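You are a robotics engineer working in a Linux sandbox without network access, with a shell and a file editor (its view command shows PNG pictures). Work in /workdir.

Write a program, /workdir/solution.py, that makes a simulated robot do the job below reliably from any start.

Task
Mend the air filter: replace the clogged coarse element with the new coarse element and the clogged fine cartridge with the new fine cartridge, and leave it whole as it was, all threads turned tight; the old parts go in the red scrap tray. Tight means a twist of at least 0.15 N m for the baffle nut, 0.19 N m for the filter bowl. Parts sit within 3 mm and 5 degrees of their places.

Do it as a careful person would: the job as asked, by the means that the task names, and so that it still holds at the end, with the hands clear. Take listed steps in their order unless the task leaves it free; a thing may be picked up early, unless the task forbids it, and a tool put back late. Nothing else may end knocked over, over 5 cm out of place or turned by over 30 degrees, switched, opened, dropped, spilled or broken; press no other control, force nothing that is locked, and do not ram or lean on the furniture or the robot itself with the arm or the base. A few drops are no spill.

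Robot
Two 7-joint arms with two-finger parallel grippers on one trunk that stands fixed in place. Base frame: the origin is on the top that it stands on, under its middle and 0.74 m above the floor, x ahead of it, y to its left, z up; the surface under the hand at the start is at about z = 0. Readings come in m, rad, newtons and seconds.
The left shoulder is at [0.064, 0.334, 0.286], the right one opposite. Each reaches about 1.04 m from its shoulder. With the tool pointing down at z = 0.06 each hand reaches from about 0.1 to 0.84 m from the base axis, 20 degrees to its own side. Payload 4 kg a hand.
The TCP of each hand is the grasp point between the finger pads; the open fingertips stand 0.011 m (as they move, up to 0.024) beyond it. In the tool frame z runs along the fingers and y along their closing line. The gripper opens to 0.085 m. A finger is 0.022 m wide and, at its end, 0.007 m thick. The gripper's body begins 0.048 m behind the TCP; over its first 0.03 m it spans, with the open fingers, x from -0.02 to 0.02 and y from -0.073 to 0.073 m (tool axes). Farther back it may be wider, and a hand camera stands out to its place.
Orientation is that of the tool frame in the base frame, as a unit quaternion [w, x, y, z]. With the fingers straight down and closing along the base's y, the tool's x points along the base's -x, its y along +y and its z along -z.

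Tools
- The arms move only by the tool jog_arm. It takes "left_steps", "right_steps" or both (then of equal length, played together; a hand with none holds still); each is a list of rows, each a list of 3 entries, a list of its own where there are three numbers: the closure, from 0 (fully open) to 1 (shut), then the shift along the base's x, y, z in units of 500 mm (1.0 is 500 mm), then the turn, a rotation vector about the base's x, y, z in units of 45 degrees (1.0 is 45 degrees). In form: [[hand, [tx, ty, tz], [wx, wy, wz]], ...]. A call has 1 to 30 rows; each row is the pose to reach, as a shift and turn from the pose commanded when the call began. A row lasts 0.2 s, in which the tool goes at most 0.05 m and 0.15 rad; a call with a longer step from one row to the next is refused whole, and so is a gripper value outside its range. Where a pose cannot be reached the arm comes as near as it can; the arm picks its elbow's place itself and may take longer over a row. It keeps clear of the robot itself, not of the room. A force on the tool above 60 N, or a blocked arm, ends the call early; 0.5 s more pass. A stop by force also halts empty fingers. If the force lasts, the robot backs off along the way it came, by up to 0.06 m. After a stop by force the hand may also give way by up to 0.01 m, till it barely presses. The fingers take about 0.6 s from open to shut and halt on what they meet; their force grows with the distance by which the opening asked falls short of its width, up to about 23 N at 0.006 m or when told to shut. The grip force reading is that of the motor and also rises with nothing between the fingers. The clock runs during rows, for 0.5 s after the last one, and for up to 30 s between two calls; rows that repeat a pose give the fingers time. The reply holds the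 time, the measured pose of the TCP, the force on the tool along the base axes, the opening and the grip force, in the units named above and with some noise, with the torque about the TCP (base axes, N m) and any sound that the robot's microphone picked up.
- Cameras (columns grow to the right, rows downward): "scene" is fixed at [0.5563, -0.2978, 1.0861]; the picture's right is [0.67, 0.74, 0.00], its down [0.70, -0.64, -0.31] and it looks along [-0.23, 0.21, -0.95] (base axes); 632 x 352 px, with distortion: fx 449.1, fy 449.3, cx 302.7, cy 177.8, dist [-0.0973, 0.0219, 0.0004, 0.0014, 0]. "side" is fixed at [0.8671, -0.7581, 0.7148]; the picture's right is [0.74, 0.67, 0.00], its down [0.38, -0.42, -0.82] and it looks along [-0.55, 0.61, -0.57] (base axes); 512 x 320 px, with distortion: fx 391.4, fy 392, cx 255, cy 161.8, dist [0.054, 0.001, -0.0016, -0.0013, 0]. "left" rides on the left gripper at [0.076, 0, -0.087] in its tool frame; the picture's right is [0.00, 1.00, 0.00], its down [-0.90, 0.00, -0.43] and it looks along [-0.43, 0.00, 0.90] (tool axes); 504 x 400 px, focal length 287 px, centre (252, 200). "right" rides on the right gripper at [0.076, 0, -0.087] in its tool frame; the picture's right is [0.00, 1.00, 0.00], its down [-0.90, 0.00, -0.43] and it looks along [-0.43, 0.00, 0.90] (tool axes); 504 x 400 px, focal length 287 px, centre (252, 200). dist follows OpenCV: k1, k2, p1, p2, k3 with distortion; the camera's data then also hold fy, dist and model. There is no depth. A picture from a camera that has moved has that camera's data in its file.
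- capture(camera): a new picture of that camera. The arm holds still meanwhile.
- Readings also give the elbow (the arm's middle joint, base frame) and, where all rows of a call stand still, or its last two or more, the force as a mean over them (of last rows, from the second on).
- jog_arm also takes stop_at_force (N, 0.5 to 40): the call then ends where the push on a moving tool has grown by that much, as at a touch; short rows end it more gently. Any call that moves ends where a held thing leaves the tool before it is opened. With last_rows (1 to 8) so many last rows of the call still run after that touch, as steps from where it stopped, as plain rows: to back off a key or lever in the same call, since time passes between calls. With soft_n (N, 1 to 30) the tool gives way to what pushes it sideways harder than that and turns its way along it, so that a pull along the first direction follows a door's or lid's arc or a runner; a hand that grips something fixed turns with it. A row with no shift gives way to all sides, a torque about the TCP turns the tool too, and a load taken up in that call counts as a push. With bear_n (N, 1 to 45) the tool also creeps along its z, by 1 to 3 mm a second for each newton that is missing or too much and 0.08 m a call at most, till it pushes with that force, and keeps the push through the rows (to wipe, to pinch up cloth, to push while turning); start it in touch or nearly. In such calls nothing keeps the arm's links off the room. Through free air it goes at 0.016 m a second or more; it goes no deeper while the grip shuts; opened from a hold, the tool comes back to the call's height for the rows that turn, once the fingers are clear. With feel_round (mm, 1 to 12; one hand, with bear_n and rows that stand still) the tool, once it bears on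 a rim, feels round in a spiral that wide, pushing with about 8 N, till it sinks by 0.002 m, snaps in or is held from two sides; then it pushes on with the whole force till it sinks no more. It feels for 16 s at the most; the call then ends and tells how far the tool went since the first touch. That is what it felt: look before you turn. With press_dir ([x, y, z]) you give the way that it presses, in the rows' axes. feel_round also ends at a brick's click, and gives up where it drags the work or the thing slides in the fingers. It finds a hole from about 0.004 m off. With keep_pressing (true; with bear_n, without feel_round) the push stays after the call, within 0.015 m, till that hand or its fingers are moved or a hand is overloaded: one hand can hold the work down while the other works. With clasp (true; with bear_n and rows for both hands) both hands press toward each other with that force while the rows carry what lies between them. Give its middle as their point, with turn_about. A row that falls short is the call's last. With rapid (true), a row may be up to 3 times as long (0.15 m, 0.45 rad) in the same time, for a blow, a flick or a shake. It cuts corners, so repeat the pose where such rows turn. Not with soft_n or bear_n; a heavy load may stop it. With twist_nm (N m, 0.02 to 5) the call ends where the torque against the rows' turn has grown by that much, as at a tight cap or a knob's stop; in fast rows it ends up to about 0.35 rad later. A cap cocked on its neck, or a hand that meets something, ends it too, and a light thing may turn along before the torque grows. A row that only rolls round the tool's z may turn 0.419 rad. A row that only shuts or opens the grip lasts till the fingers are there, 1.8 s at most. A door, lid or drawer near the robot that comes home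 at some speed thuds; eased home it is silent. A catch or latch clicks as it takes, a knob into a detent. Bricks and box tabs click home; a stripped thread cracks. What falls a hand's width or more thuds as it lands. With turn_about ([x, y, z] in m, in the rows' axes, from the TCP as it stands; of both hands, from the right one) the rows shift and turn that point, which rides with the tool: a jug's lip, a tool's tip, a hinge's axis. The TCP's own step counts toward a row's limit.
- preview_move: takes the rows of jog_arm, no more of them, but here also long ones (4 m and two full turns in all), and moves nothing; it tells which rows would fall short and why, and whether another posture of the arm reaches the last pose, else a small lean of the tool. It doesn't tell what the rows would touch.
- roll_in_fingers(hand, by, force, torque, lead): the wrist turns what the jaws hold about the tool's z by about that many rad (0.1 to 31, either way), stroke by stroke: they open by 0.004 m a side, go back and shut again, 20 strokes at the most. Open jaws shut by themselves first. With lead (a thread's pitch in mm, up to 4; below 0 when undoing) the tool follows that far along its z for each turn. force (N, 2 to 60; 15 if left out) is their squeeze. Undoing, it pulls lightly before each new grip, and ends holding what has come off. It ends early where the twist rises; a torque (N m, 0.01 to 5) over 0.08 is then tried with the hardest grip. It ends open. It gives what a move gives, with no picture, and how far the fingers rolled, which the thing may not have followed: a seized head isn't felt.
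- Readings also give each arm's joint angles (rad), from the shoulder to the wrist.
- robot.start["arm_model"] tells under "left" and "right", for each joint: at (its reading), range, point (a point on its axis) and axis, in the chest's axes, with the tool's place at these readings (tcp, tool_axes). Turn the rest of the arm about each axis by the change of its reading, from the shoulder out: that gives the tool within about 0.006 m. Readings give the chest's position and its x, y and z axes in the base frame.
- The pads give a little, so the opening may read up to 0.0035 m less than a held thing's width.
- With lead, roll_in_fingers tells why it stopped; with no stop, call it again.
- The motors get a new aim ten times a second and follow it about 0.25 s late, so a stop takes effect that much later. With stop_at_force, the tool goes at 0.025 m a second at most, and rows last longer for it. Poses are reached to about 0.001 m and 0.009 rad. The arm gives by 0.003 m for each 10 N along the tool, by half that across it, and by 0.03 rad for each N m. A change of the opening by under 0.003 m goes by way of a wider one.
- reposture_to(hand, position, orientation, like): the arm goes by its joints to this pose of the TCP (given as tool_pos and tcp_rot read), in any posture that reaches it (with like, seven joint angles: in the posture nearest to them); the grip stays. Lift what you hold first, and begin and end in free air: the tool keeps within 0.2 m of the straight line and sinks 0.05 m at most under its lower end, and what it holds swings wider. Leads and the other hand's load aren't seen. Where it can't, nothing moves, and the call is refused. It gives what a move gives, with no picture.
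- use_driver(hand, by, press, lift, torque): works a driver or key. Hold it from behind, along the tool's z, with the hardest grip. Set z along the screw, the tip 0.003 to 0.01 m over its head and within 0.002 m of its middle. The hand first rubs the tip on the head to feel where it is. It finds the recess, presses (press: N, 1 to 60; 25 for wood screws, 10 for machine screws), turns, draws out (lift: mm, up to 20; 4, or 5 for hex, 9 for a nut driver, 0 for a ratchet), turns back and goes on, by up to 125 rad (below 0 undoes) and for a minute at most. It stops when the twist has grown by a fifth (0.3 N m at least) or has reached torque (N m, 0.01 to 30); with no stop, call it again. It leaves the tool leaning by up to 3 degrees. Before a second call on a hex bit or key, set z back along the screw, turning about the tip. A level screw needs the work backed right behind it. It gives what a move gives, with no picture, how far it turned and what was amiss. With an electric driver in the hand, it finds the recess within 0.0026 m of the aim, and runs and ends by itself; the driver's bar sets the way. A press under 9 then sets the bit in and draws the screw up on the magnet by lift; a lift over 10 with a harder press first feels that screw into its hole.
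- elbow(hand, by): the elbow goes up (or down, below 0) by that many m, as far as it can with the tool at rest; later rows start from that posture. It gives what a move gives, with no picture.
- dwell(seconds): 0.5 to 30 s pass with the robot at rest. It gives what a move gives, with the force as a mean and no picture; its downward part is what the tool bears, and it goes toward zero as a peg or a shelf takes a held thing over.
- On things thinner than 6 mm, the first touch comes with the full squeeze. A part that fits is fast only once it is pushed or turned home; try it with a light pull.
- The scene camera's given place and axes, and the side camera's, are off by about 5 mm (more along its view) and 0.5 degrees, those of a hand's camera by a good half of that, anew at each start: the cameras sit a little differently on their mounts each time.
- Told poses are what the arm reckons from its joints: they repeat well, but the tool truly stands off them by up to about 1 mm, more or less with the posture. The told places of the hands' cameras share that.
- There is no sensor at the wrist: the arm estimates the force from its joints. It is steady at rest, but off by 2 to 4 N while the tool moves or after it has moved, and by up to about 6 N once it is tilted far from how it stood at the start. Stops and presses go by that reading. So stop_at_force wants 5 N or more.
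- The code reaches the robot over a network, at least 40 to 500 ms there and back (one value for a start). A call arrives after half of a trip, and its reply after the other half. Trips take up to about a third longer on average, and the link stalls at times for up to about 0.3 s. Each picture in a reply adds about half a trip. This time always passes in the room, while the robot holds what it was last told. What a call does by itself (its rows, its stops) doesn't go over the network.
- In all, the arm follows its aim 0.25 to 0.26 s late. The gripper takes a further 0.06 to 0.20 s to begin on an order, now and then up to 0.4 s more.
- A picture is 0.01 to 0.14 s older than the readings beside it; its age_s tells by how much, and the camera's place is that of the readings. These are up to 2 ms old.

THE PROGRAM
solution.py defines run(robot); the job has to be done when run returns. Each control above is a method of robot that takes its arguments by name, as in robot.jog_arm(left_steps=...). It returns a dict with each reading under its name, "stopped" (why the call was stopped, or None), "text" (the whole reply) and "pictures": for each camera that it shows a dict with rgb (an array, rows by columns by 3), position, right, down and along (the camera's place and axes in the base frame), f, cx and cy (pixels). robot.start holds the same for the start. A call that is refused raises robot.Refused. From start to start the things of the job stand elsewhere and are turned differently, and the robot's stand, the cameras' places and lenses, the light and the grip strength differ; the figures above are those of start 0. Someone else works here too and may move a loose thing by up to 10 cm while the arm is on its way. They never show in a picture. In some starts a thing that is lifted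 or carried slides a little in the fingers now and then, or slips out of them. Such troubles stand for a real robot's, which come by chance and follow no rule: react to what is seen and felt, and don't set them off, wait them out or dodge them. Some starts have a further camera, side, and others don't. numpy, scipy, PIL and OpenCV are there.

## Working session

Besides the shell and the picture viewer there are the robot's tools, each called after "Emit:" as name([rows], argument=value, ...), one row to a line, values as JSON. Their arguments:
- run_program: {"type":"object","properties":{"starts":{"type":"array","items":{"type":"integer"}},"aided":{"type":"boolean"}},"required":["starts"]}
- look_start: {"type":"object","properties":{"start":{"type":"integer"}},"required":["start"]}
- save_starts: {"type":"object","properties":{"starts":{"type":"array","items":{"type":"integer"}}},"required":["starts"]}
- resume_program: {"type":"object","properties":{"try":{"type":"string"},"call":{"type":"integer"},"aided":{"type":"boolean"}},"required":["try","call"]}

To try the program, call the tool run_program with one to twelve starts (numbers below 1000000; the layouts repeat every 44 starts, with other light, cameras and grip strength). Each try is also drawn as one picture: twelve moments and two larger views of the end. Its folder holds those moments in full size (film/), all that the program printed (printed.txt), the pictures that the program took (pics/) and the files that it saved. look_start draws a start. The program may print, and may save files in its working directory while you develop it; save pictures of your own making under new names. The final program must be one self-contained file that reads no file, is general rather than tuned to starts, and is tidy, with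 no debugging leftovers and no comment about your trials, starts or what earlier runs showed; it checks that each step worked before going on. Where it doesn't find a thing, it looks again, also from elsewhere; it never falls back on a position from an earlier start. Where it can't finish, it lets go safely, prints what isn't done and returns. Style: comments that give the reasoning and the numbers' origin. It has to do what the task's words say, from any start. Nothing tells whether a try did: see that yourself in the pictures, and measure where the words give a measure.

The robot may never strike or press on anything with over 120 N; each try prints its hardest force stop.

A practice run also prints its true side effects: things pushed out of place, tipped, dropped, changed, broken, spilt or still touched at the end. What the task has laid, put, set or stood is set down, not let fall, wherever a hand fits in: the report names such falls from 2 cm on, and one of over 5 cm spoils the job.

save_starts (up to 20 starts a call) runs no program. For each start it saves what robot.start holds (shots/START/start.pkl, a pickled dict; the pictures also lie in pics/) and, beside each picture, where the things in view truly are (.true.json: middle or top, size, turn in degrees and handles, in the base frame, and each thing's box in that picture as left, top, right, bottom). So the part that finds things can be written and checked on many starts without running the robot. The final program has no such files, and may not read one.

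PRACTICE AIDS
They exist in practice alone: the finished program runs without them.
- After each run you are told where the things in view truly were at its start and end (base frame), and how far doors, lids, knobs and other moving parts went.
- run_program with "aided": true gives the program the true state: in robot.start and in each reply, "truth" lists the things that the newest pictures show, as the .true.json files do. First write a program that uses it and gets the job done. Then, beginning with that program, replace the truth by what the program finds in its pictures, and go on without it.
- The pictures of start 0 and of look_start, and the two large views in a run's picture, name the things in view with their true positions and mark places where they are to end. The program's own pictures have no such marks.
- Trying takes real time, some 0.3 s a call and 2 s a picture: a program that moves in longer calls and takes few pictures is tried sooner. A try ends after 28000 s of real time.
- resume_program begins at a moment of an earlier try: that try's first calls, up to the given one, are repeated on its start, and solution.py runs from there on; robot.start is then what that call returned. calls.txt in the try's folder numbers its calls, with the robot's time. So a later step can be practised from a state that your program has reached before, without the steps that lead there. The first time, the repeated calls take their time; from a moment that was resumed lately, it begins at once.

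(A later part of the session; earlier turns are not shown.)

```bash
cd /workdir && cat src/b_vision.py
```

```text
# -------------------------------------------------------------------------------------- vision

GROUND = ("bench", "red", "orange")     # the colours of what a loose part can rest on


def ramp(value, zero, one):
    return np.clip((value - zero) / (one - zero), 0, 1)


class View:
    """A picture, sorted into colours, with the camera that took it."""

    def __init__(self, picture):
        self.position = np.array(picture["position"], float)
        self.axes = np.array([picture[name] for name in ("right", "down", "along")], float)
        self.focal = np.array([picture["f"], picture.get("fy", picture["f"])])
        self.centre = np.array([picture["cx"], picture["cy"]])
        self.lens = np.array(picture.get("dist", np.zeros(5)), float)
        self.logs = np.log(cv2.GaussianBlur(picture["rgb"].astype(np.float32), (0, 0), 0.7) + 4)
        self.sight = np.full(self.logs.shape[:2], 9, np.float32)    # the distance to what hides it

        # The bench's blue paint is the reference for white and for brightness. Against grey it
        # has 0.26 less red and 0.23 more blue than green, in logarithms.
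        red, green, blue = np.moveaxis(self.logs, 2, 0)
        red, blue = red - green, blue - green
        bluest = np.percentile((blue - red)[::4, ::4], 90)
        paint = (blue - red > np.clip(bluest - 0.12, 0.15, 0.28)) & (blue > 0.03) & (green > 3.6)
        if paint.sum() > 500:
            red = red - np.median(red[paint]) - 0.26
            blue = blue - np.median(blue[paint]) + 0.23
        light = green - np.median(green[paint] if paint.sum() > 500 else green)
        # Shadows and sheen come and go, so light and dark are judged against what is around.
        size = 2 * int(0.018 * self.focal[0] / max(self.position[2], 0.15)) + 1
        around = cv2.medianBlur(np.clip(128 + 64 * light[::2, ::2], 0, 255).astype(np.uint8), size)
        relief = light - (cv2.resize(around, light.shape[::-1]).astype(np.float32) - 128) / 64
        cool = blue - red
        grey = ramp(np.hypot(red, blue + 0.04), 0.26, 0.16)
        dull = ramp(np.hypot(red + 0.1, blue - 0.12), 0.4, 0.27)
        self.colours = {
            "bench": ramp(cool, 0.2, 0.36) * ramp(blue, 0.02, 0.1) * ramp(light, -1.1, -0.8),
            "orange": ramp(blue, -0.1, -0.5) * ramp(red + blue, -0.05, -0.3) * ramp(red, -0.1, 0),
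            "red": ramp(red, 0.1, 0.45) * ramp(red + blue, -0.1, 0.1),
            "paper": grey * ramp(light, -0.1, 0.15),
            "white": grey * ramp(light, -0.45, -0.15),
            "green": ramp(red, -0.12, -0.35) * ramp(blue, 0.02, -0.15),
            "brown": ramp(cool, -0.1, -0.4) * ramp(cool, -1.5, -1.2) * ramp(red + blue, 0.35, 0.15),
            "blue": np.maximum(ramp(cool, 0.6, 0.85) * ramp(blue, 0.15, 0.3),
                               ramp(relief, 0.15, 0.3) * ramp(cool, 0.4, 0.5)),
            "dark": np.maximum(ramp(relief, -0.12, -0.4) * dull, grey * ramp(light, 0.1, -0.15)),
        }
        self.light = light

    @property
    def open(self):
        """1 where nothing is in the way at any distance, else 0."""
        return (self.sight > 8).astype(np.float32)

    def project(self, points):
        local = (points - self.position) @ self.axes.T
        flat = local[..., :2] / np.maximum(local[..., 2:], 0.01)
        x, y = flat[..., 0], flat[..., 1]
        k1, k2, p1, p2, k3 = self.lens
        r2 = np.minimum(x * x + y * y, 2.0)     # the lens model holds only inside the picture
        gain = 1 + r2 * (k1 + r2 * (k2 + r2 * k3))
        bent = np.stack([x * gain + 2 * p1 * x * y + p2 * (r2 + 2 * x * x),
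                         y * gain + 2 * p2 * x * y + p1 * (r2 + 2 * y * y)], axis=-1)
        return bent * self.focal + self.centre

    def ground(self, pixels, height=0.0):
        """Where the rays through these pixels meet a level plane."""
        flat = (np.reshape(pixels, (-1, 1, 2)) - self.centre) / self.focal
        flat = cv2.undistortPoints(flat, np.eye(3), self.lens)[:, 0]
        rays = np.column_stack([flat, np.ones(len(flat))]) @ self.axes
        reach = (height - self.position[2]) / np.minimum(rays[:, 2:], -0.05)
        return self.position + rays * reach

    def read(self, image, points):
        """An image's values at points in space; zero outside of the picture."""
        pixels = np.clip(self.project(points), -9, 9999).astype(np.float32)
        flat = pixels.reshape(-1, pixels.shape[-2], 2)
        values = np.vstack([cv2.remap(image, flat[k:k + 30000], None, cv2.INTER_LINEAR)
                            for k in range(0, len(flat), 30000)])
        return values.reshape(pixels.shape[:-1] + image.shape[2:])

    def sees(self, points):
        return self.read(self.sight, points) > np.abs((points - self.position) @ self.axes[2])

    def any_of(self, colours):
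        return np.max([self.colours[name] for name in colours], axis=0)

    def share(self, colour, points):
        """The share of the points that are seen to have this colour."""
        return self.read(self.colours[colour] * self.open, points).mean(axis=-1)

    def shows(self, part):
        """Whether most of a part would be in sight, if it were where it is thought to be."""
        rim = outline(self, part.foot[None], part.axis[None], part.kind.shape[0], 0)
        return self.sees(rim).mean() > 0.75

    def misses(self, part):
        """Whether a part's place is in sight, and the part is plainly not there."""
        inside = outline(self, part.foot[None], part.axis[None], part.kind.shape[0], -0.004)
        return self.shows(part) and self.read(self.any_of(part.colours), inside).mean() < 0.1

    def hide_robot(self, centres, radii):
        """Marks what these balls cover. The robot is grey and black, so colours stay in view."""
        depths = (centres - self.position) @ self.axes[2]
        pixels = self.project(centres)
        for k in np.argsort(-depths):
            if depths[k] > radii[k] and np.abs(pixels[k]).max() < 3000:
                size = int(self.focal[0] * radii[k] / depths[k]) + 2
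                cv2.circle(self.sight, tuple(map(int, pixels[k])), size, float(depths[k]), -1)
        vivid = self.any_of(("bench", "orange", "red", "green"))
        self.sight[(vivid > 0.9) & (self.light > -0.9)] = 9

    def hide_hull(self, corners, depth=0):
        pixels = np.clip(self.project(corners), -3000, 3000).astype(np.int32)
        hull = cv2.fillConvexPoly(np.full_like(self.sight, 9), cv2.convexHull(pixels), depth)
        self.sight = np.minimum(self.sight, hull)

    def blobs(self, colour, height, least, most, gap=1):
        """Middles of the patches of a colour whose areas, at that height, lie between two sizes."""
        mask = (self.colours[colour] * self.open > 0.5).astype(np.uint8)
        mask = cv2.morphologyEx(mask, cv2.MORPH_CLOSE, np.ones((gap, gap), np.uint8))
        _, _, stats, pixels = cv2.connectedComponentsWithStats(mask)
        if len(pixels) < 2:
            return np.zeros((0, 3))
        points = self.ground(pixels[1:], height)
        scale = (points - self.position) @ self.axes[2] / self.focal[0]
        areas = stats[1:, cv2.CC_STAT_AREA] * scale ** 2
        return points[(areas > least) & (areas < most)]


def best_pose(score, seeds, reach):
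    """The best pose (x, y, yaw) within reach of any seed, with its score."""
    around = np.arange(-reach, reach + 0.005, 0.012)
    offsets = grid(around, around, np.arange(0, np.pi, np.pi / 18))
    results = [(0.0, None)]
    for seed in seeds:
        poses = offsets + at_height(seed, 0)
        results += [climb(score, pose, (0.006, 0.006, 0.08), 5)
                    for pose in poses[np.argsort(-score(poses))[:3]]]
    return max(results, key=lambda result: result[0])


def plate_score(view, bands):
    """Scores poses by an orange rim with the bench just outside and grey housings inside."""
    inner, outer = (np.vstack([rectangle(*(PLATE[:2] + side * band), PLATE[2]) for band in bands])
                    for side in (-1, 1))
    housings = rectangle(0.07, 0.022, HOUSING_TOP, 6)
    contrast = (view.colours["orange"] - view.colours["bench"]) * view.open
    return lambda poses: (view.read(contrast, placed(poses, inner)).mean(axis=-1)
                          - view.read(contrast, placed(poses, outer)).mean(axis=-1)
                          - view.share("orange", placed(poses, housings))) / 2


def fit_plate(view, pose):
    """The plate's pose as this view has it, from a rough one. None if too little of it shows."""
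    around = np.arange(-0.024, 0.025, 0.008)
    poses = pose + grid(around, around, [0])
    rough = poses[np.argmax(plate_score(view, (0.006, 0.014))(poses))]
    pixel = np.linalg.norm(at_height(pose, 0) - view.position) / view.focal[0]
    score, pose = climb(plate_score(view, (1.5 * pixel, 3 * pixel)), rough, (0.004, 0.004, 0.03), 5)
    shown = view.sees(placed(pose, rectangle(*PLATE))).mean()
    return pose if shown > 0.35 and score > 0.35 * shown else None


def nut_vote(view, plate):
    """Above zero if the blue nut shows on the plate's first filter, below zero on its second."""
    top = grid(*[np.linspace(-0.011, 0.011, 5)] * 2, [NUT.seat + NUT.height])
    first, second = (placed(plate, top + [side * STATION_OFFSET, 0, 0]) for side in (-1, 1))
    cool = np.clip(view.logs[..., 2] - view.logs[..., 0], 0, 1)
    shown = view.sees(first) & view.sees(second)
    return ((view.read(cool, first) - view.read(cool, second)) * shown).mean()


def find_plate(views):
    """The plate's pose, with its x pointing from the coarse filter to the fine one."""
    found = [best_pose(plate_score(view, (0.006, 0.014)), view.blobs("orange", 0, 0.002, 0.04, 5),
                       0.072) for view in views]
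    score, pose = max(found, key=lambda result: result[0])
    if score < 0.45:
        return None
    fits = [(view, fit_plate(view, pose)) for view in views]
    vote = sum(nut_vote(view, fit) for view, fit in fits if fit is not None)
    return pose + [0, 0, np.pi * (vote < 0)] if abs(vote) > 0.15 else None


def spill(view, colour, size, margin, poses):
    """How much of a box's colour shows just outside of it.

    Where a wall's outside shows, the colour reaches past the rim, but not past the foot as well.
    """
    rings = (placed(poses, rectangle(*(size[:2] + margin), height)) for height in (size[2], 0))
    return np.minimum(*(view.read(view.colours[colour], ring) for ring in rings)).mean(axis=-1)


def find_box(view, colour, size, seeds):
    """The score and pose of an open box of one colour."""
    rim, foot = (rectangle(*(size[:2] - 0.007), height) for height in (size[2], 0.005))
    inside = np.vstack([rim, foot[::2], rectangle(*size[:2] / 2, size[2], 4)])

    def score(poses):
        return (view.share(colour, placed(poses, inside)) - spill(view, colour, size, 0.006, poses)
                - view.share("bench", placed(poses, np.vstack([rim, foot]))))

    return best_pose(score, seeds, 0.6 * size[:2].max())


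def find_tray(view):
    """The tray's score and pose; None for the pose if it does not show.

    Where an end of it is out of sight, its colour draws the fit toward what does show. So the fit
    is refined mainly by what speaks against it: bench inside of its rim, or red outside.
    """
    def agreement(poses):
        rim = placed(poses, rectangle(*(TRAY[:2] - 0.004), TRAY[2], 24))
        return (0.3 * view.share("red", rim) - view.share("bench", rim)
                - spill(view, "red", TRAY, 0.004, poses))

    score, pose = find_box(view, "red", TRAY, view.blobs("red", TRAY[2], 0.002, 0.05, 3))
    if score < 0.45:
        return score, None
    around = np.arange(-0.04, 0.041, 0.004)
    poses = pose + grid(around, around, [0])
    return score, climb(agreement, poses[np.argmax(agreement(poses))], (0.003, 0.003, 0.03), 3)[1]


def leaflet_face(across, up):
    """Points on the leaflet's face, from the middle of its lower edge; 1 is its rim."""
    return grid(across, up)[:, [0, 1, 1]] * LEAFLET


def find_leaflet(views, plate):
    """The leaflet is a sheet that hides the bench, with bench before and beside it."""
    face = leaflet_face(np.linspace(-0.96, 0.96, 12), np.linspace(0.03, 0.97, 8))
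    rim = np.vstack([leaflet_face(np.linspace(-0.96, 0.96, 16), [0.03]),
                     leaflet_face((-0.96, 0.96), np.linspace(0.03, 0.97, 8))])
    beside = np.vstack([grid(np.linspace(-0.2, 0.2, 16), [-0.01], [0]),
                        leaflet_face((-1.05, 1.05), np.linspace(0.03, 0.97, 8))])

    def score(poses):
        return sum(view.share("paper", placed(poses, np.vstack([face, rim])))
                   - 3 * view.share("bench", placed(poses, np.vstack([face, rim])))
                   + view.share("bench", placed(poses, beside)) for view in views)

    # It stands beside the filter and faces it, so that whoever works there can read it.
    offsets = grid(np.arange(-0.3, 0.31, 0.03), np.arange(0.06, 0.42, 0.03),
                   np.arange(-0.6, 0.61, 0.15))
    poses = placed(plate, offsets)[0] + (0, 0, plate[2])
    found = [climb(score, pose, (0.015, 0.015, 0.07))
             for pose in poses[np.argsort(-score(poses))[:5]]]
    score, pose = max(found, key=lambda result: result[0])
    return pose if score > 0.6 else None


def bench_points(view):
    """Points of the bench's top that a picture shows, without specks and the dark blue sign."""
    mask = (view.colours["bench"] * view.open > 0.9) & (view.light > -0.45)
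    mask = cv2.morphologyEx(mask.astype(np.uint8), cv2.MORPH_OPEN, np.ones((11, 11), np.uint8))
    pixels = 3 * np.argwhere(mask[::3, ::3])[:, ::-1]
    return view.ground(pixels) if len(pixels) else np.zeros((0, 3))


def outline(view, anchors, axes, piece, grow):
    """Points round the silhouettes of cylinders that are grown (or shrunk) all round."""
    radius, low, high = piece
    eye = unit(view.position - anchors)
    side = unit(np.cross(axes, eye))
    front = np.cross(side, axes)
    facing = np.sign((axes * eye).sum(axis=1))[:, None]
    # The camera's side of a cylinder is outlined by its far end, the other side by its near end.
    count = 2 * int(radius / 0.0013)
    angles = np.r_[(np.arange(count) + 0.5) * TURN / count, 0, 0, 0, np.pi, np.pi, np.pi]
    ends = np.r_[-np.sign(np.sin(angles[:count])), -0.6, 0, 0.6, -0.6, 0, 0.6] * facing
    along = (low + high) / 2 + ends * ((high - low) / 2 + grow)
    ring = np.cos(angles)[:, None] * side[:, None] + np.sin(angles)[:, None] * front[:, None]
    return anchors[:, None] + along[..., None] * axes[:, None] + (radius + grow) * ring


def find_part(view, part, piece, seeds):
    """Yields a standing and a lying fit (score, foot, axis) with a piece of the part at each seed.

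    The height of a seed is that of what would carry the part there.
    """
    kind, anchor = part.kind, np.mean(piece[1:])
    layers = np.dstack([view.logs, view.any_of(part.colours)])
    ground = view.any_of(GROUND)
    # In the tray a part takes on some of its red. A bowl is too faint to be allowed that doubt.
    red = view.colours["red"] * (1 if kind is BOWL else 0.5)
    foreign = np.maximum(view.any_of({"green", "brown", "paper", "blue"} - set(part.colours)), red)
    foreign = np.maximum(foreign - layers[..., 3], 0)

    def pose_of(poses):
        """Feet and axes from the piece's place (x, y, z), the heading and the slope."""
        axes = np.cos(poses[:, 4:]) * spin(poses[:, 3])[:, :, 0] + np.sin(poses[:, 4:]) * UP
        return poses[:, :3] - anchor * axes, axes

    def score(poses, pieces, band):
        # Its own colours just inside of each outline and not outside, and a sharp change across it.
        total = 0
        for each in pieces:
            inner, outer = (outline(view, *pose_of(poses), each, grow) for grow in (-band, band))
            change = view.read(layers, inner) - view.read(layers, outer)
            edge = np.tanh(np.linalg.norm(change[..., :3], axis=-1) / 0.35)
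            shown = view.sees(inner) & view.sees(outer)     # what is hidden is weak evidence
            total += np.where(shown, 0.4 * change[..., 3] + 0.6 * edge, 0.3).mean(axis=1)
        return total / len(pieces) - 0.05 * np.abs(np.sin(2 * poses[:, 4]))     # few lie aslant

    def best(poses, pieces, band, steps):
        rough = poses[np.argmax(score(poses, pieces, max(band, 0.0022)))]
        return climb(lambda poses: score(poses, pieces, band), rough, steps, 3)

    def likeness(pose, band):
        # It must show, have no other thing's colour, and be on something that a part can rest on.
        feet, axes = pose_of(pose[None])
        inner, outer = (outline(view, feet, axes, piece, grow) for grow in (-band, 2 * band))
        value = (ramp(view.sees(inner).mean(), 0.2, 0.5)
                 * ramp(view.read(foreign, inner).mean(), 0.5, 0.1)
                 * ramp(view.read(ground, outer).mean(), 0.1, 0.6))
        if kind is CARTRIDGE:       # their caps are all alike, so a side that shows has to fit
            eye, axis = unit(view.position - pose[:3]), axes[0]
            side = (pose[:3] + np.linspace(-0.015, 0.015, 9)[:, None] * axis
                    + kind.radius * unit(eye - (eye @ axis) * axis))
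            value *= max(ramp(view.share(part.colours[0], side), 0, 0.25),
                         ramp(abs(eye @ axis), 0.95, 0.98))
        return value

    around, yaws = np.linspace(-0.018, 0.018, 10), headings(96)
    for seed in seeds:
        band = max(0.0012, 1.4 * np.linalg.norm(seed - view.position) / view.focal[0])
        start = np.r_[seed, 0, 0]
        standing = best(start + grid(around, around, [anchor], [0], [np.pi / 2]), kind.shape, band,
                        (0.002, 0.002, 0, 0, 0))
        # A lying part is found by the piece and then swung round it; its far end may be propped up.
        pose = best(start + grid(around, around, [kind.radius], yaws[:48:4], [0]), [piece], band,
                    (0.002, 0.002, 0, 0.08, 0))[1]
        slopes = {0, 0.2 * np.sign(kind.height / 2 - anchor)}
        lying = best(pose + grid([0], [0], [0], yaws, slopes), kind.shape, band,
                     (0.002, 0.002, 0, 0.04, 0))
        for value, pose in (standing, lying):
            (foot,), (axis,) = pose_of(pose[None])
            yield value * likeness(pose, band), foot, axis


def find_plug(view, centre):
    """A filter's axis, from its bowl's black drain plug. None if that does not show near centre."""
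    def score(points):
        feet = np.column_stack([points, np.full(len(points), BOWL.seat)])
        axes = np.tile(UP, (len(feet), 1))
        inner, outer = (view.read(view.light, outline(view, feet, axes, BOWL.shape[1], grow))
                        for grow in (-0.0012, 0.0012))
        return np.tanh((outer - inner) / 0.3).mean(axis=1)

    around = np.arange(-0.03, 0.031, 0.0015)
    points = centre[:2] + grid(around, around)
    value, point = climb(score, points[np.argmax(score(points))], (0.001, 0.001), 2)
    return at_height(point, 0) if value > 0.7 else None


def find_foot(view, part):
    """1 if a cartridge's bore is at its supposed foot, -1 if not, 0 if neither end shows well."""
    facing = part.axis @ unit(view.position - part.middle)
    end = part.middle + np.sign(facing) * part.axis * part.kind.height / 2
    ring = spin(headings(16))[:, :, 0] @ frame_along(part.axis).T
    middle, rim = (end + np.vstack([radius * ring for radius in radii])
                   for radii in ((0.001, 0.003), (0.0085, 0.0105)))
    if abs(facing) < 0.4 or np.linalg.norm(view.position - end) > 0.36 or not view.sees(rim).all():
        return 0
    # The bore is darker than the cap by 0.5 to 1.4 in logarithms; a closed cap varies by 0.2.
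    bore = np.median(view.read(view.light, rim)) - np.median(view.read(view.light, middle)) > 0.35
    return 1 if bore == (facing < 0) else -1


def part_seeds(view, part, piece, points):
    """Those of a raster of points, 4 mm apart, at which a piece of a part stands out most."""
    def blur(layer, size):
        raster = view.read(layer * view.open, points + height * UP)
        return cv2.GaussianBlur(raster, (0, 0), size * piece[0] / 0.004)

    height = min(np.mean(piece[1:]), part.kind.radius)      # the lower of standing and lying
    colour, ground = view.colours[part.colours[0]], view.any_of(GROUND)
    contrast = (blur(colour, 0.7) - blur(colour, 2)) * ramp(blur(ground, 2), 0.05, 0.4)
    peaks = (contrast == cv2.dilate(contrast, np.ones((9, 9), np.uint8))) & (contrast > 0.03)
    return points[peaks][np.argsort(-contrast[peaks])]
```

```bash
cd /workdir && cat src/e_job.py | head -360
```

```text
# ----------------------------------------------------------------------------------------- job

class Job:
    def __init__(self, robot):
        self.robot = robot
        readings = dict(robot.start)
        self.arms = [Arm(robot, side, readings) for side in ("left", "right")]
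        self.trunk = MAST + [item for arm in self.arms for item in column(arm.chain)]
        self.room = Room()
        self.planner = Planner(self.room, self.arms)
        self.fixed = [name for name in ("scene", "side") if name in robot.start["pictures"]]
        self.offsets = {}       # corrections to the told places of the fixed cameras

    # ---- seeing

    def view(self, camera, picture):
        view = View(picture)
        view.position += self.offsets.get(camera, 0)
        balls = [np.column_stack([np.linspace(one, other, 30), np.full(30, radius)])
                 for one, other, radius in self.trunk]
        for arm in self.arms:
            on_hand = arm.on_hand()
            centres, radii = arm_balls(arm.chain, arm.joints, on_hand)
            centres[0, :len(on_hand)] = on_hand[:, :3] @ arm.rot.T + arm.pos
            own = np.column_stack([centres[0], radii])
            # A hand's camera sees its load and fingers, corners and all, but not what it is on.
            if camera == arm.side:
                own = own[:len(on_hand)][on_hand[:, 2] > -0.08] * (1, 1, 1, 1.55)
            balls.append(own)
        balls = np.vstack(balls)
        view.hide_robot(balls[:, :3], balls[:, 3])
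        return view

    def capture(self, camera):
        return self.view(camera, self.robot.capture(camera=camera)["pictures"][camera])

    def look(self, camera):
        view = self.capture(camera)
        self.room.hide_decoys(view)
        self.room.note_bin(view)
        return view

    def survey(self):
        """Finds the filter, and then the room around it."""
        room = self.room
        for count in range(5):
            views = {name: self.capture(name) for name in self.robot.start["pictures"]}
            plate = find_plate(views.values())
            if plate is not None:
                room.set_plate(plate)
                return self.map_room(views)
            # The arms hide it. Drawn in high up they show more, and turned they look another way.
            for arm in self.arms:
                shoulder = at_height(arm.chain.points[1], 0.42)
                self.move_high(arm, shoulder + (0.2 + 0.05 * count, 0, 0), count * TURN / 5)
        raise Setback("the filter is nowhere to be seen")

    def map_room(self, views):
        """Lines the fixed cameras up with the plate, and finds all else that these views show."""
        room = self.room
        for name in self.fixed:
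            fit = fit_plate(views[name], room.plate)
            if fit is not None:
                shift = at_height(room.plate - fit, 0)
                views[name].position += shift
                self.offsets[name] = self.offsets.get(name, 0) + shift
        if room.leaflet is None:    # the first sight is the best; later the arms are in the way
            room.leaflet = find_leaflet(views.values(), room.plate)
        for view in views.values():
            room.hide_decoys(view)
            room.note_bench(view)
        for view in views.values():
            room.note_bin(view)
        self.spot_tray(views.values())
        for part in (room.new_element, room.new_cartridge):
            self.spot_part(part, views.values(), near=part.place != "lost")

    def spot_tray(self, views):
        room, tray = self.room, max(map(find_tray, views), key=lambda result: result[0])[1]
        if tray is None:
            return False
        for part in room.parts:
            if part.place == "tray" and room.tray is not None:      # it goes along with the tray
                part.foot = part.foot + at_height(tray - room.tray, 0)
        room.tray = tray
        return True

    def fits(self, part, view, near):
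        """Yields scored poses (score, foot, axis) that a loose part may have in this view."""
        room, kind, shown = self.room, part.kind, view.sight
        for other in room.parts:
            if (other is not part and other.place in ("filter", "bench", "tray")
                    and set(other.colours) & set(part.colours)):
                balls = part_balls(other.kind, other.foot, other.axis)[:, :3]
                view.hide_hull(balls + 0.4 * (balls - other.middle))
        fits = []
        for k, piece in enumerate(kind.shape):
            seeds = [seed for level in (HOUSING_TOP, 0.0)
                     for seed in part_seeds(view, part, piece, room.raster(level))
                     if abs(room.floor(seed) - level) < 0.01
                     and (part.fallen or not room.within(room.plate, PLATE, seed))]
            if near:
                last = part.anchors[k]
                seeds = [last] + [seed for seed in seeds if 0.012 < apart(seed, last) < 0.14]
            seeds = [at_height(seed, room.floor(seed)) for seed in seeds[:16]]
            fits += find_part(view, part, piece, seeds)
        view.sight = shown
        fixtures = room.filter_body() + [rod(*item) for item in self.trunk]
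        for score, foot, axis in fits:
            fit = replace(part, foot=foot, axis=axis)
            if (gaps(fixtures, fit.middle, 0) < min(kind.radius, kind.height / 2) - 0.008
                    or not room.on_bench(fit.middle) or room.under_leaflet(fit.anchors).any()):
                continue
            # From some sides a standing and a lying part look alike; then it stays as it was.
            score -= (0.03 if part.fallen or part.misses else 0.15) * (fit.lying != part.lying)
            score -= 0.2 * sum(np.linalg.norm(fit.middle - miss) < 0.03 for miss in part.misses)
            if part.foot is not None:   # less evidence will do where it is expected
                moved = apart(fit.anchors, part.anchors).min()
                score += 0.18 * near * ramp(moved, 0.045, 0.025) - 0.08 * moved
            yield score, foot, axis

    def spot_part(self, part, views, near=False):
        """Looks for a loose part all over the bench, or only near its last place."""
        fits = [(*fit, view) for view in views for fit in self.fits(part, view, near)]
        score, foot, axis, view = max(fits, key=lambda fit: fit[0], default=(0, None, None, None))
        if score < 0.6:
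            return False
        same = axis @ part.axis
        part.foot, part.axis = foot, axis
        if part is self.room.new_cartridge:
            sense = find_foot(view, part)
            part.sure = bool(sense or (part.sure and abs(same) > 0.8 and part.place != "lost"))
            if (sense or same) < 0:
                part.turn_over()
        part.place = "tray" if self.room.in_tray(part.middle) else "bench"
        return True

    def inspect(self, part):
        """Goes for a close look at a part, and for another if its ends could not be told apart.

        Tells whether the part is about where it should be. If not, it is lost.
        """
        for _ in range(3):
            arm = self.visit(self.planner.close_views(part))
            if arm and not self.spot_part(part, [self.look(arm.side)], near=True):
                part.lose()
                return False
            if part.sure or not arm:
                break
        part.sure = True        # a wrong guess will show once it stands
        return True

    def tour(self, around):
        """Yields ever new views: first from where the cameras are, then of what is still unseen."""
        room, cells = self.room, self.room.cells
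        interest = room.on_bench(cells) / (1 + (apart(cells, around) / 0.2) ** 2)
        interest[gaps(self.planner.solids(self.arms[0]), cells + 0.075 * UP, 0) < 0] *= 0.1
        arm, from_afar = min(self.arms, key=lambda arm: np.linalg.norm(arm.pos - around)), 0.0
        for count in range(12):
            for camera in ([arm.side] if arm else []) + (self.fixed if count % 2 == 0 else []):
                view = self.look(camera)
                yield view
                seen = view.read(view.colours["bench"] * view.open, cells)
                if camera in self.fixed:
                    from_afar = np.maximum(from_afar, seen)
                else:
                    interest *= 1 - 0.7 * seen
            arm = self.visit(self.planner.viewpoints(interest * (1 - 0.7 * from_afar)))
            if arm:
                interest[in_field(arm.pos[None], arm.rot[None], cells)[0]] *= 0.4

    def seek(self, part):
        """Searches the bench for a part. What seems to be it from afar is checked from close by."""
        last = replace(part)
        for view in self.tour(self.room.coarse.centre if part.foot is None else part.foot):
            while self.spot_part(part, [view]):
                if not self.inspect(part):
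                    part.foot, part.axis = last.foot, last.axis
                elif part.upright and apart(part.foot, part.station.centre) < 0.012:
                    self.room.seat(part)
                    raise Setback(f"the {part.name} has fallen onto its place")
                else:
                    return
        part.misses.clear()
        raise Setback(f"the {part.name} is nowhere to be seen")

    def seek_tray(self):
        room = self.room
        if not any(self.spot_tray([view]) for view in self.tour(room.fine.centre)):
            raise Setback("the scrap tray is nowhere to be seen")

    # ---- moving

    def go(self, arm, goal, pos, rot):
        """Takes an arm to a posture by a free way. Tells whether there was one."""
        solids = self.planner.solids(arm) + self.planner.other(arm).solids()
        on_hand = arm.on_hand()
        path = route(arm.chain, arm.joints, goal, on_hand,
                     lambda joints: np.minimum(*arm.clearance(joints, on_hand, solids)),
                     arm.part is not None)
        if path:
            arm.drive(path, pos, rot, solids)
        return bool(path)

    def move_high(self, arm, pos, yaw):
        rot = hand_rotation(yaw + np.array([0, np.pi]))
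        postures, cost = self.planner.rate(arm, pos, rot, 0.0, arm.on_hand(), ())
        k = np.argmin(cost)
        if np.isfinite(cost[k]):
            self.go(arm, postures[k, 0], pos, rot[k])

    def raise_hand(self, arm):
        if arm.pos[2] < 0.29:
            self.move_high(arm, at_height(arm.pos, 0.3), np.arctan2(-arm.rot[0, 1], arm.rot[1, 1]))

    def make_way(self, arm, postures):
        """Has the other arm stand clear of this one's way through the postures."""
        other = self.planner.other(arm)
        way = np.vstack([np.linspace(one, two, 4) for one, two in zip(postures, postures[1:])])
        tcp, _, points, _ = arm.chain.forward(way)
        needed = [solid for k in range(len(way)) for solid in (
            rod(points[k, 1], points[k, 3], 0.06), rod(points[k, 3], points[k, 5], 0.055),
            rod(points[k, 5], tcp[k], 0.1))]
        barred = []     # rests at about the same bearing are barred by the same things
        for goal in self.planner.rests(other, needed):
            if all(abs(goal[0] - bearing) > 0.5 for bearing in barred):
                if self.go(other, goal, *(item[0] for item in other.chain.forward(goal)[:2])):
                    return
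                barred.append(goal[0])
        if barred:
            self.raise_hand(other)

    def travel(self, reach):
        """Brings the hand to above a reach."""
        arm = reach.arm
        shift, turn = np.linalg.norm(arm.pos - reach.above), np.linalg.norm(arm.rot - reach.rot)
        near = shift + 0.1 * turn < 0.03
        if not near:
            self.make_way(arm, [arm.joints, *reach.postures])
        self.planner.failed.append(reach)       # till it is proved otherwise
        if not self.go(arm, reach.postures[0], reach.above, reach.rot):
            if not near:
                raise Setback(f"the {arm.side} arm has no free way to {reach.above.round(2)}")
            arm.glide(reach.above, reach.rot)
        self.planner.failed.pop()

    def visit(self, reaches):
        """Goes to one of the first of these reaches, and tells with which arm."""
        for reach in reaches[:20:4]:
            with suppress(Setback):
                self.travel(reach)
                return reach.arm
        return None

    def approach(self, reach):
        """Brings the empty hand to above a reach, with the fingers set for it."""
        if abs(reach.arm.opening - reach.opening) > 0.003:
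            reach.arm.open(reach.opening)
        self.travel(reach)

    def descend(self, reach):
        arm = reach.arm
        arm.way_out = unit(reach.lift)
        if arm.feel_to(reach.pos, 10) and arm.feel_to(reach.pos, 10):
            self.planner.failed.append(reach)
            raise Setback(f"something is under the {arm.side} hand at {arm.pos.round(3)}")
        if not arm.arrive():
            arm.glide(reach.pos, reach.rot)

    def lower(self, arm, height):
        """Lowers the load till it touches, and tells how far above the expected height that is.

        An early stop may be the force reading's own error, so it is tried once more, harder.
        """
        for force in (6, 9):
            if not arm.probe(height - 0.012, force):
                raise Setback(f"nothing bears the {arm.part.name} where it should")
            if arm.pos[2] < height + 0.002:
                break
        return arm.pos[2] - height

    def let_go(self, reach):
        reach.arm.open(reach.opening)
        reach.arm.glide(at_height(reach.arm.pos, reach.above[2]))

    # ---- loose parts

    def look_around(self, reach, skip=None):
        """Looks down from above a reach, since what is near it may have been moved meanwhile."""
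        view = self.look(reach.arm.side)
        for part in self.room.parts:
            if (part is not skip and part.place in ("bench", "tray") and view.misses(part)
                    and apart(part.foot, reach.pos) < 0.2):
                self.spot_part(part, [view])
        return view

    def set_down(self, arm, plan):
        """Sets the load down where the plan has it after a look from above."""
        room, part, looks = self.room, arm.part, []
        for _ in range(6):
            reach = plan()
            if not reach:
                break
            self.travel(reach)
            if any(apart(reach.pos, pos) < 0.05 for pos in looks):
                return self.touch_down(reach)
            looks, view = looks + [reach.pos], self.look_around(reach)
            if room.in_tray(reach.pos):
                self.check_tray(view)
            else:
                room.note_clutter(view, arm.foot)
        raise Setback(f"there is no place for the {part.name}")

    def check_tray(self, view):
        if not (self.spot_tray([view]) or self.spot_tray([self.look(name) for name in self.fixed])):
            self.room.tray = None
            raise Setback("the scrap tray has gone")

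    def touch_down(self, reach):
        room, arm, part = self.room, reach.arm, reach.arm.part
        if self.lower(arm, reach.pos[2]) > MOST_SLIDE:
            room.taken.append(arm.foot)
            raise Setback(f"something is under the {part.name}")
        part.foot, part.axis = room.landing(part.kind, arm.foot, arm.rot @ arm.hold[1])
        part.place = "tray" if room.in_tray(part.middle) else "bench"
        self.let_go(reach)

    def put_aside(self, arm, taker=None):
        part, taker = arm.part, taker or arm.part.station.arm
        self.set_down(arm, lambda: self.planner.aside(arm, part, arm.hold, taker))

    def grasp(self, part, reach):
        """Takes a part and lifts it.

        A grip centres a standing part only along the closing line, so if the hand can roll there, a
        second grip follows across the first; after it the part's axis is the tool's.
        """
        arm = reach.arm
        self.descend(reach)
        try:
            arm.shut(part)
        except Setback:
            part.misses.append(part.middle)
            raise
        if reach.turn:
            for sense in (1,) if abs(reach.turn) > 1.4 else (1, -1, 1):
                arm.regrip(part, reach.pos, sense * reach.turn)
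            part.foot = at_height(arm.pos, part.foot[2])
        arm.carry(part)
        shift = self.planner.unhooking(arm)
        if shift.any():
            arm.feel_to(reach.pos + shift + 0.002 * UP, 15)
        arm.glide(reach.pos + shift + 0.06 * arm.way_out)

    def make_room(self, part):
        """Moves the nearest loose neighbour away from a part. Tells whether there was one."""
        room, shifting = self.room, self.planner.shifting
        away = {other: apart(other.middle, part.middle)
                for other in room.parts if other is not part and other.place == "bench"}
```

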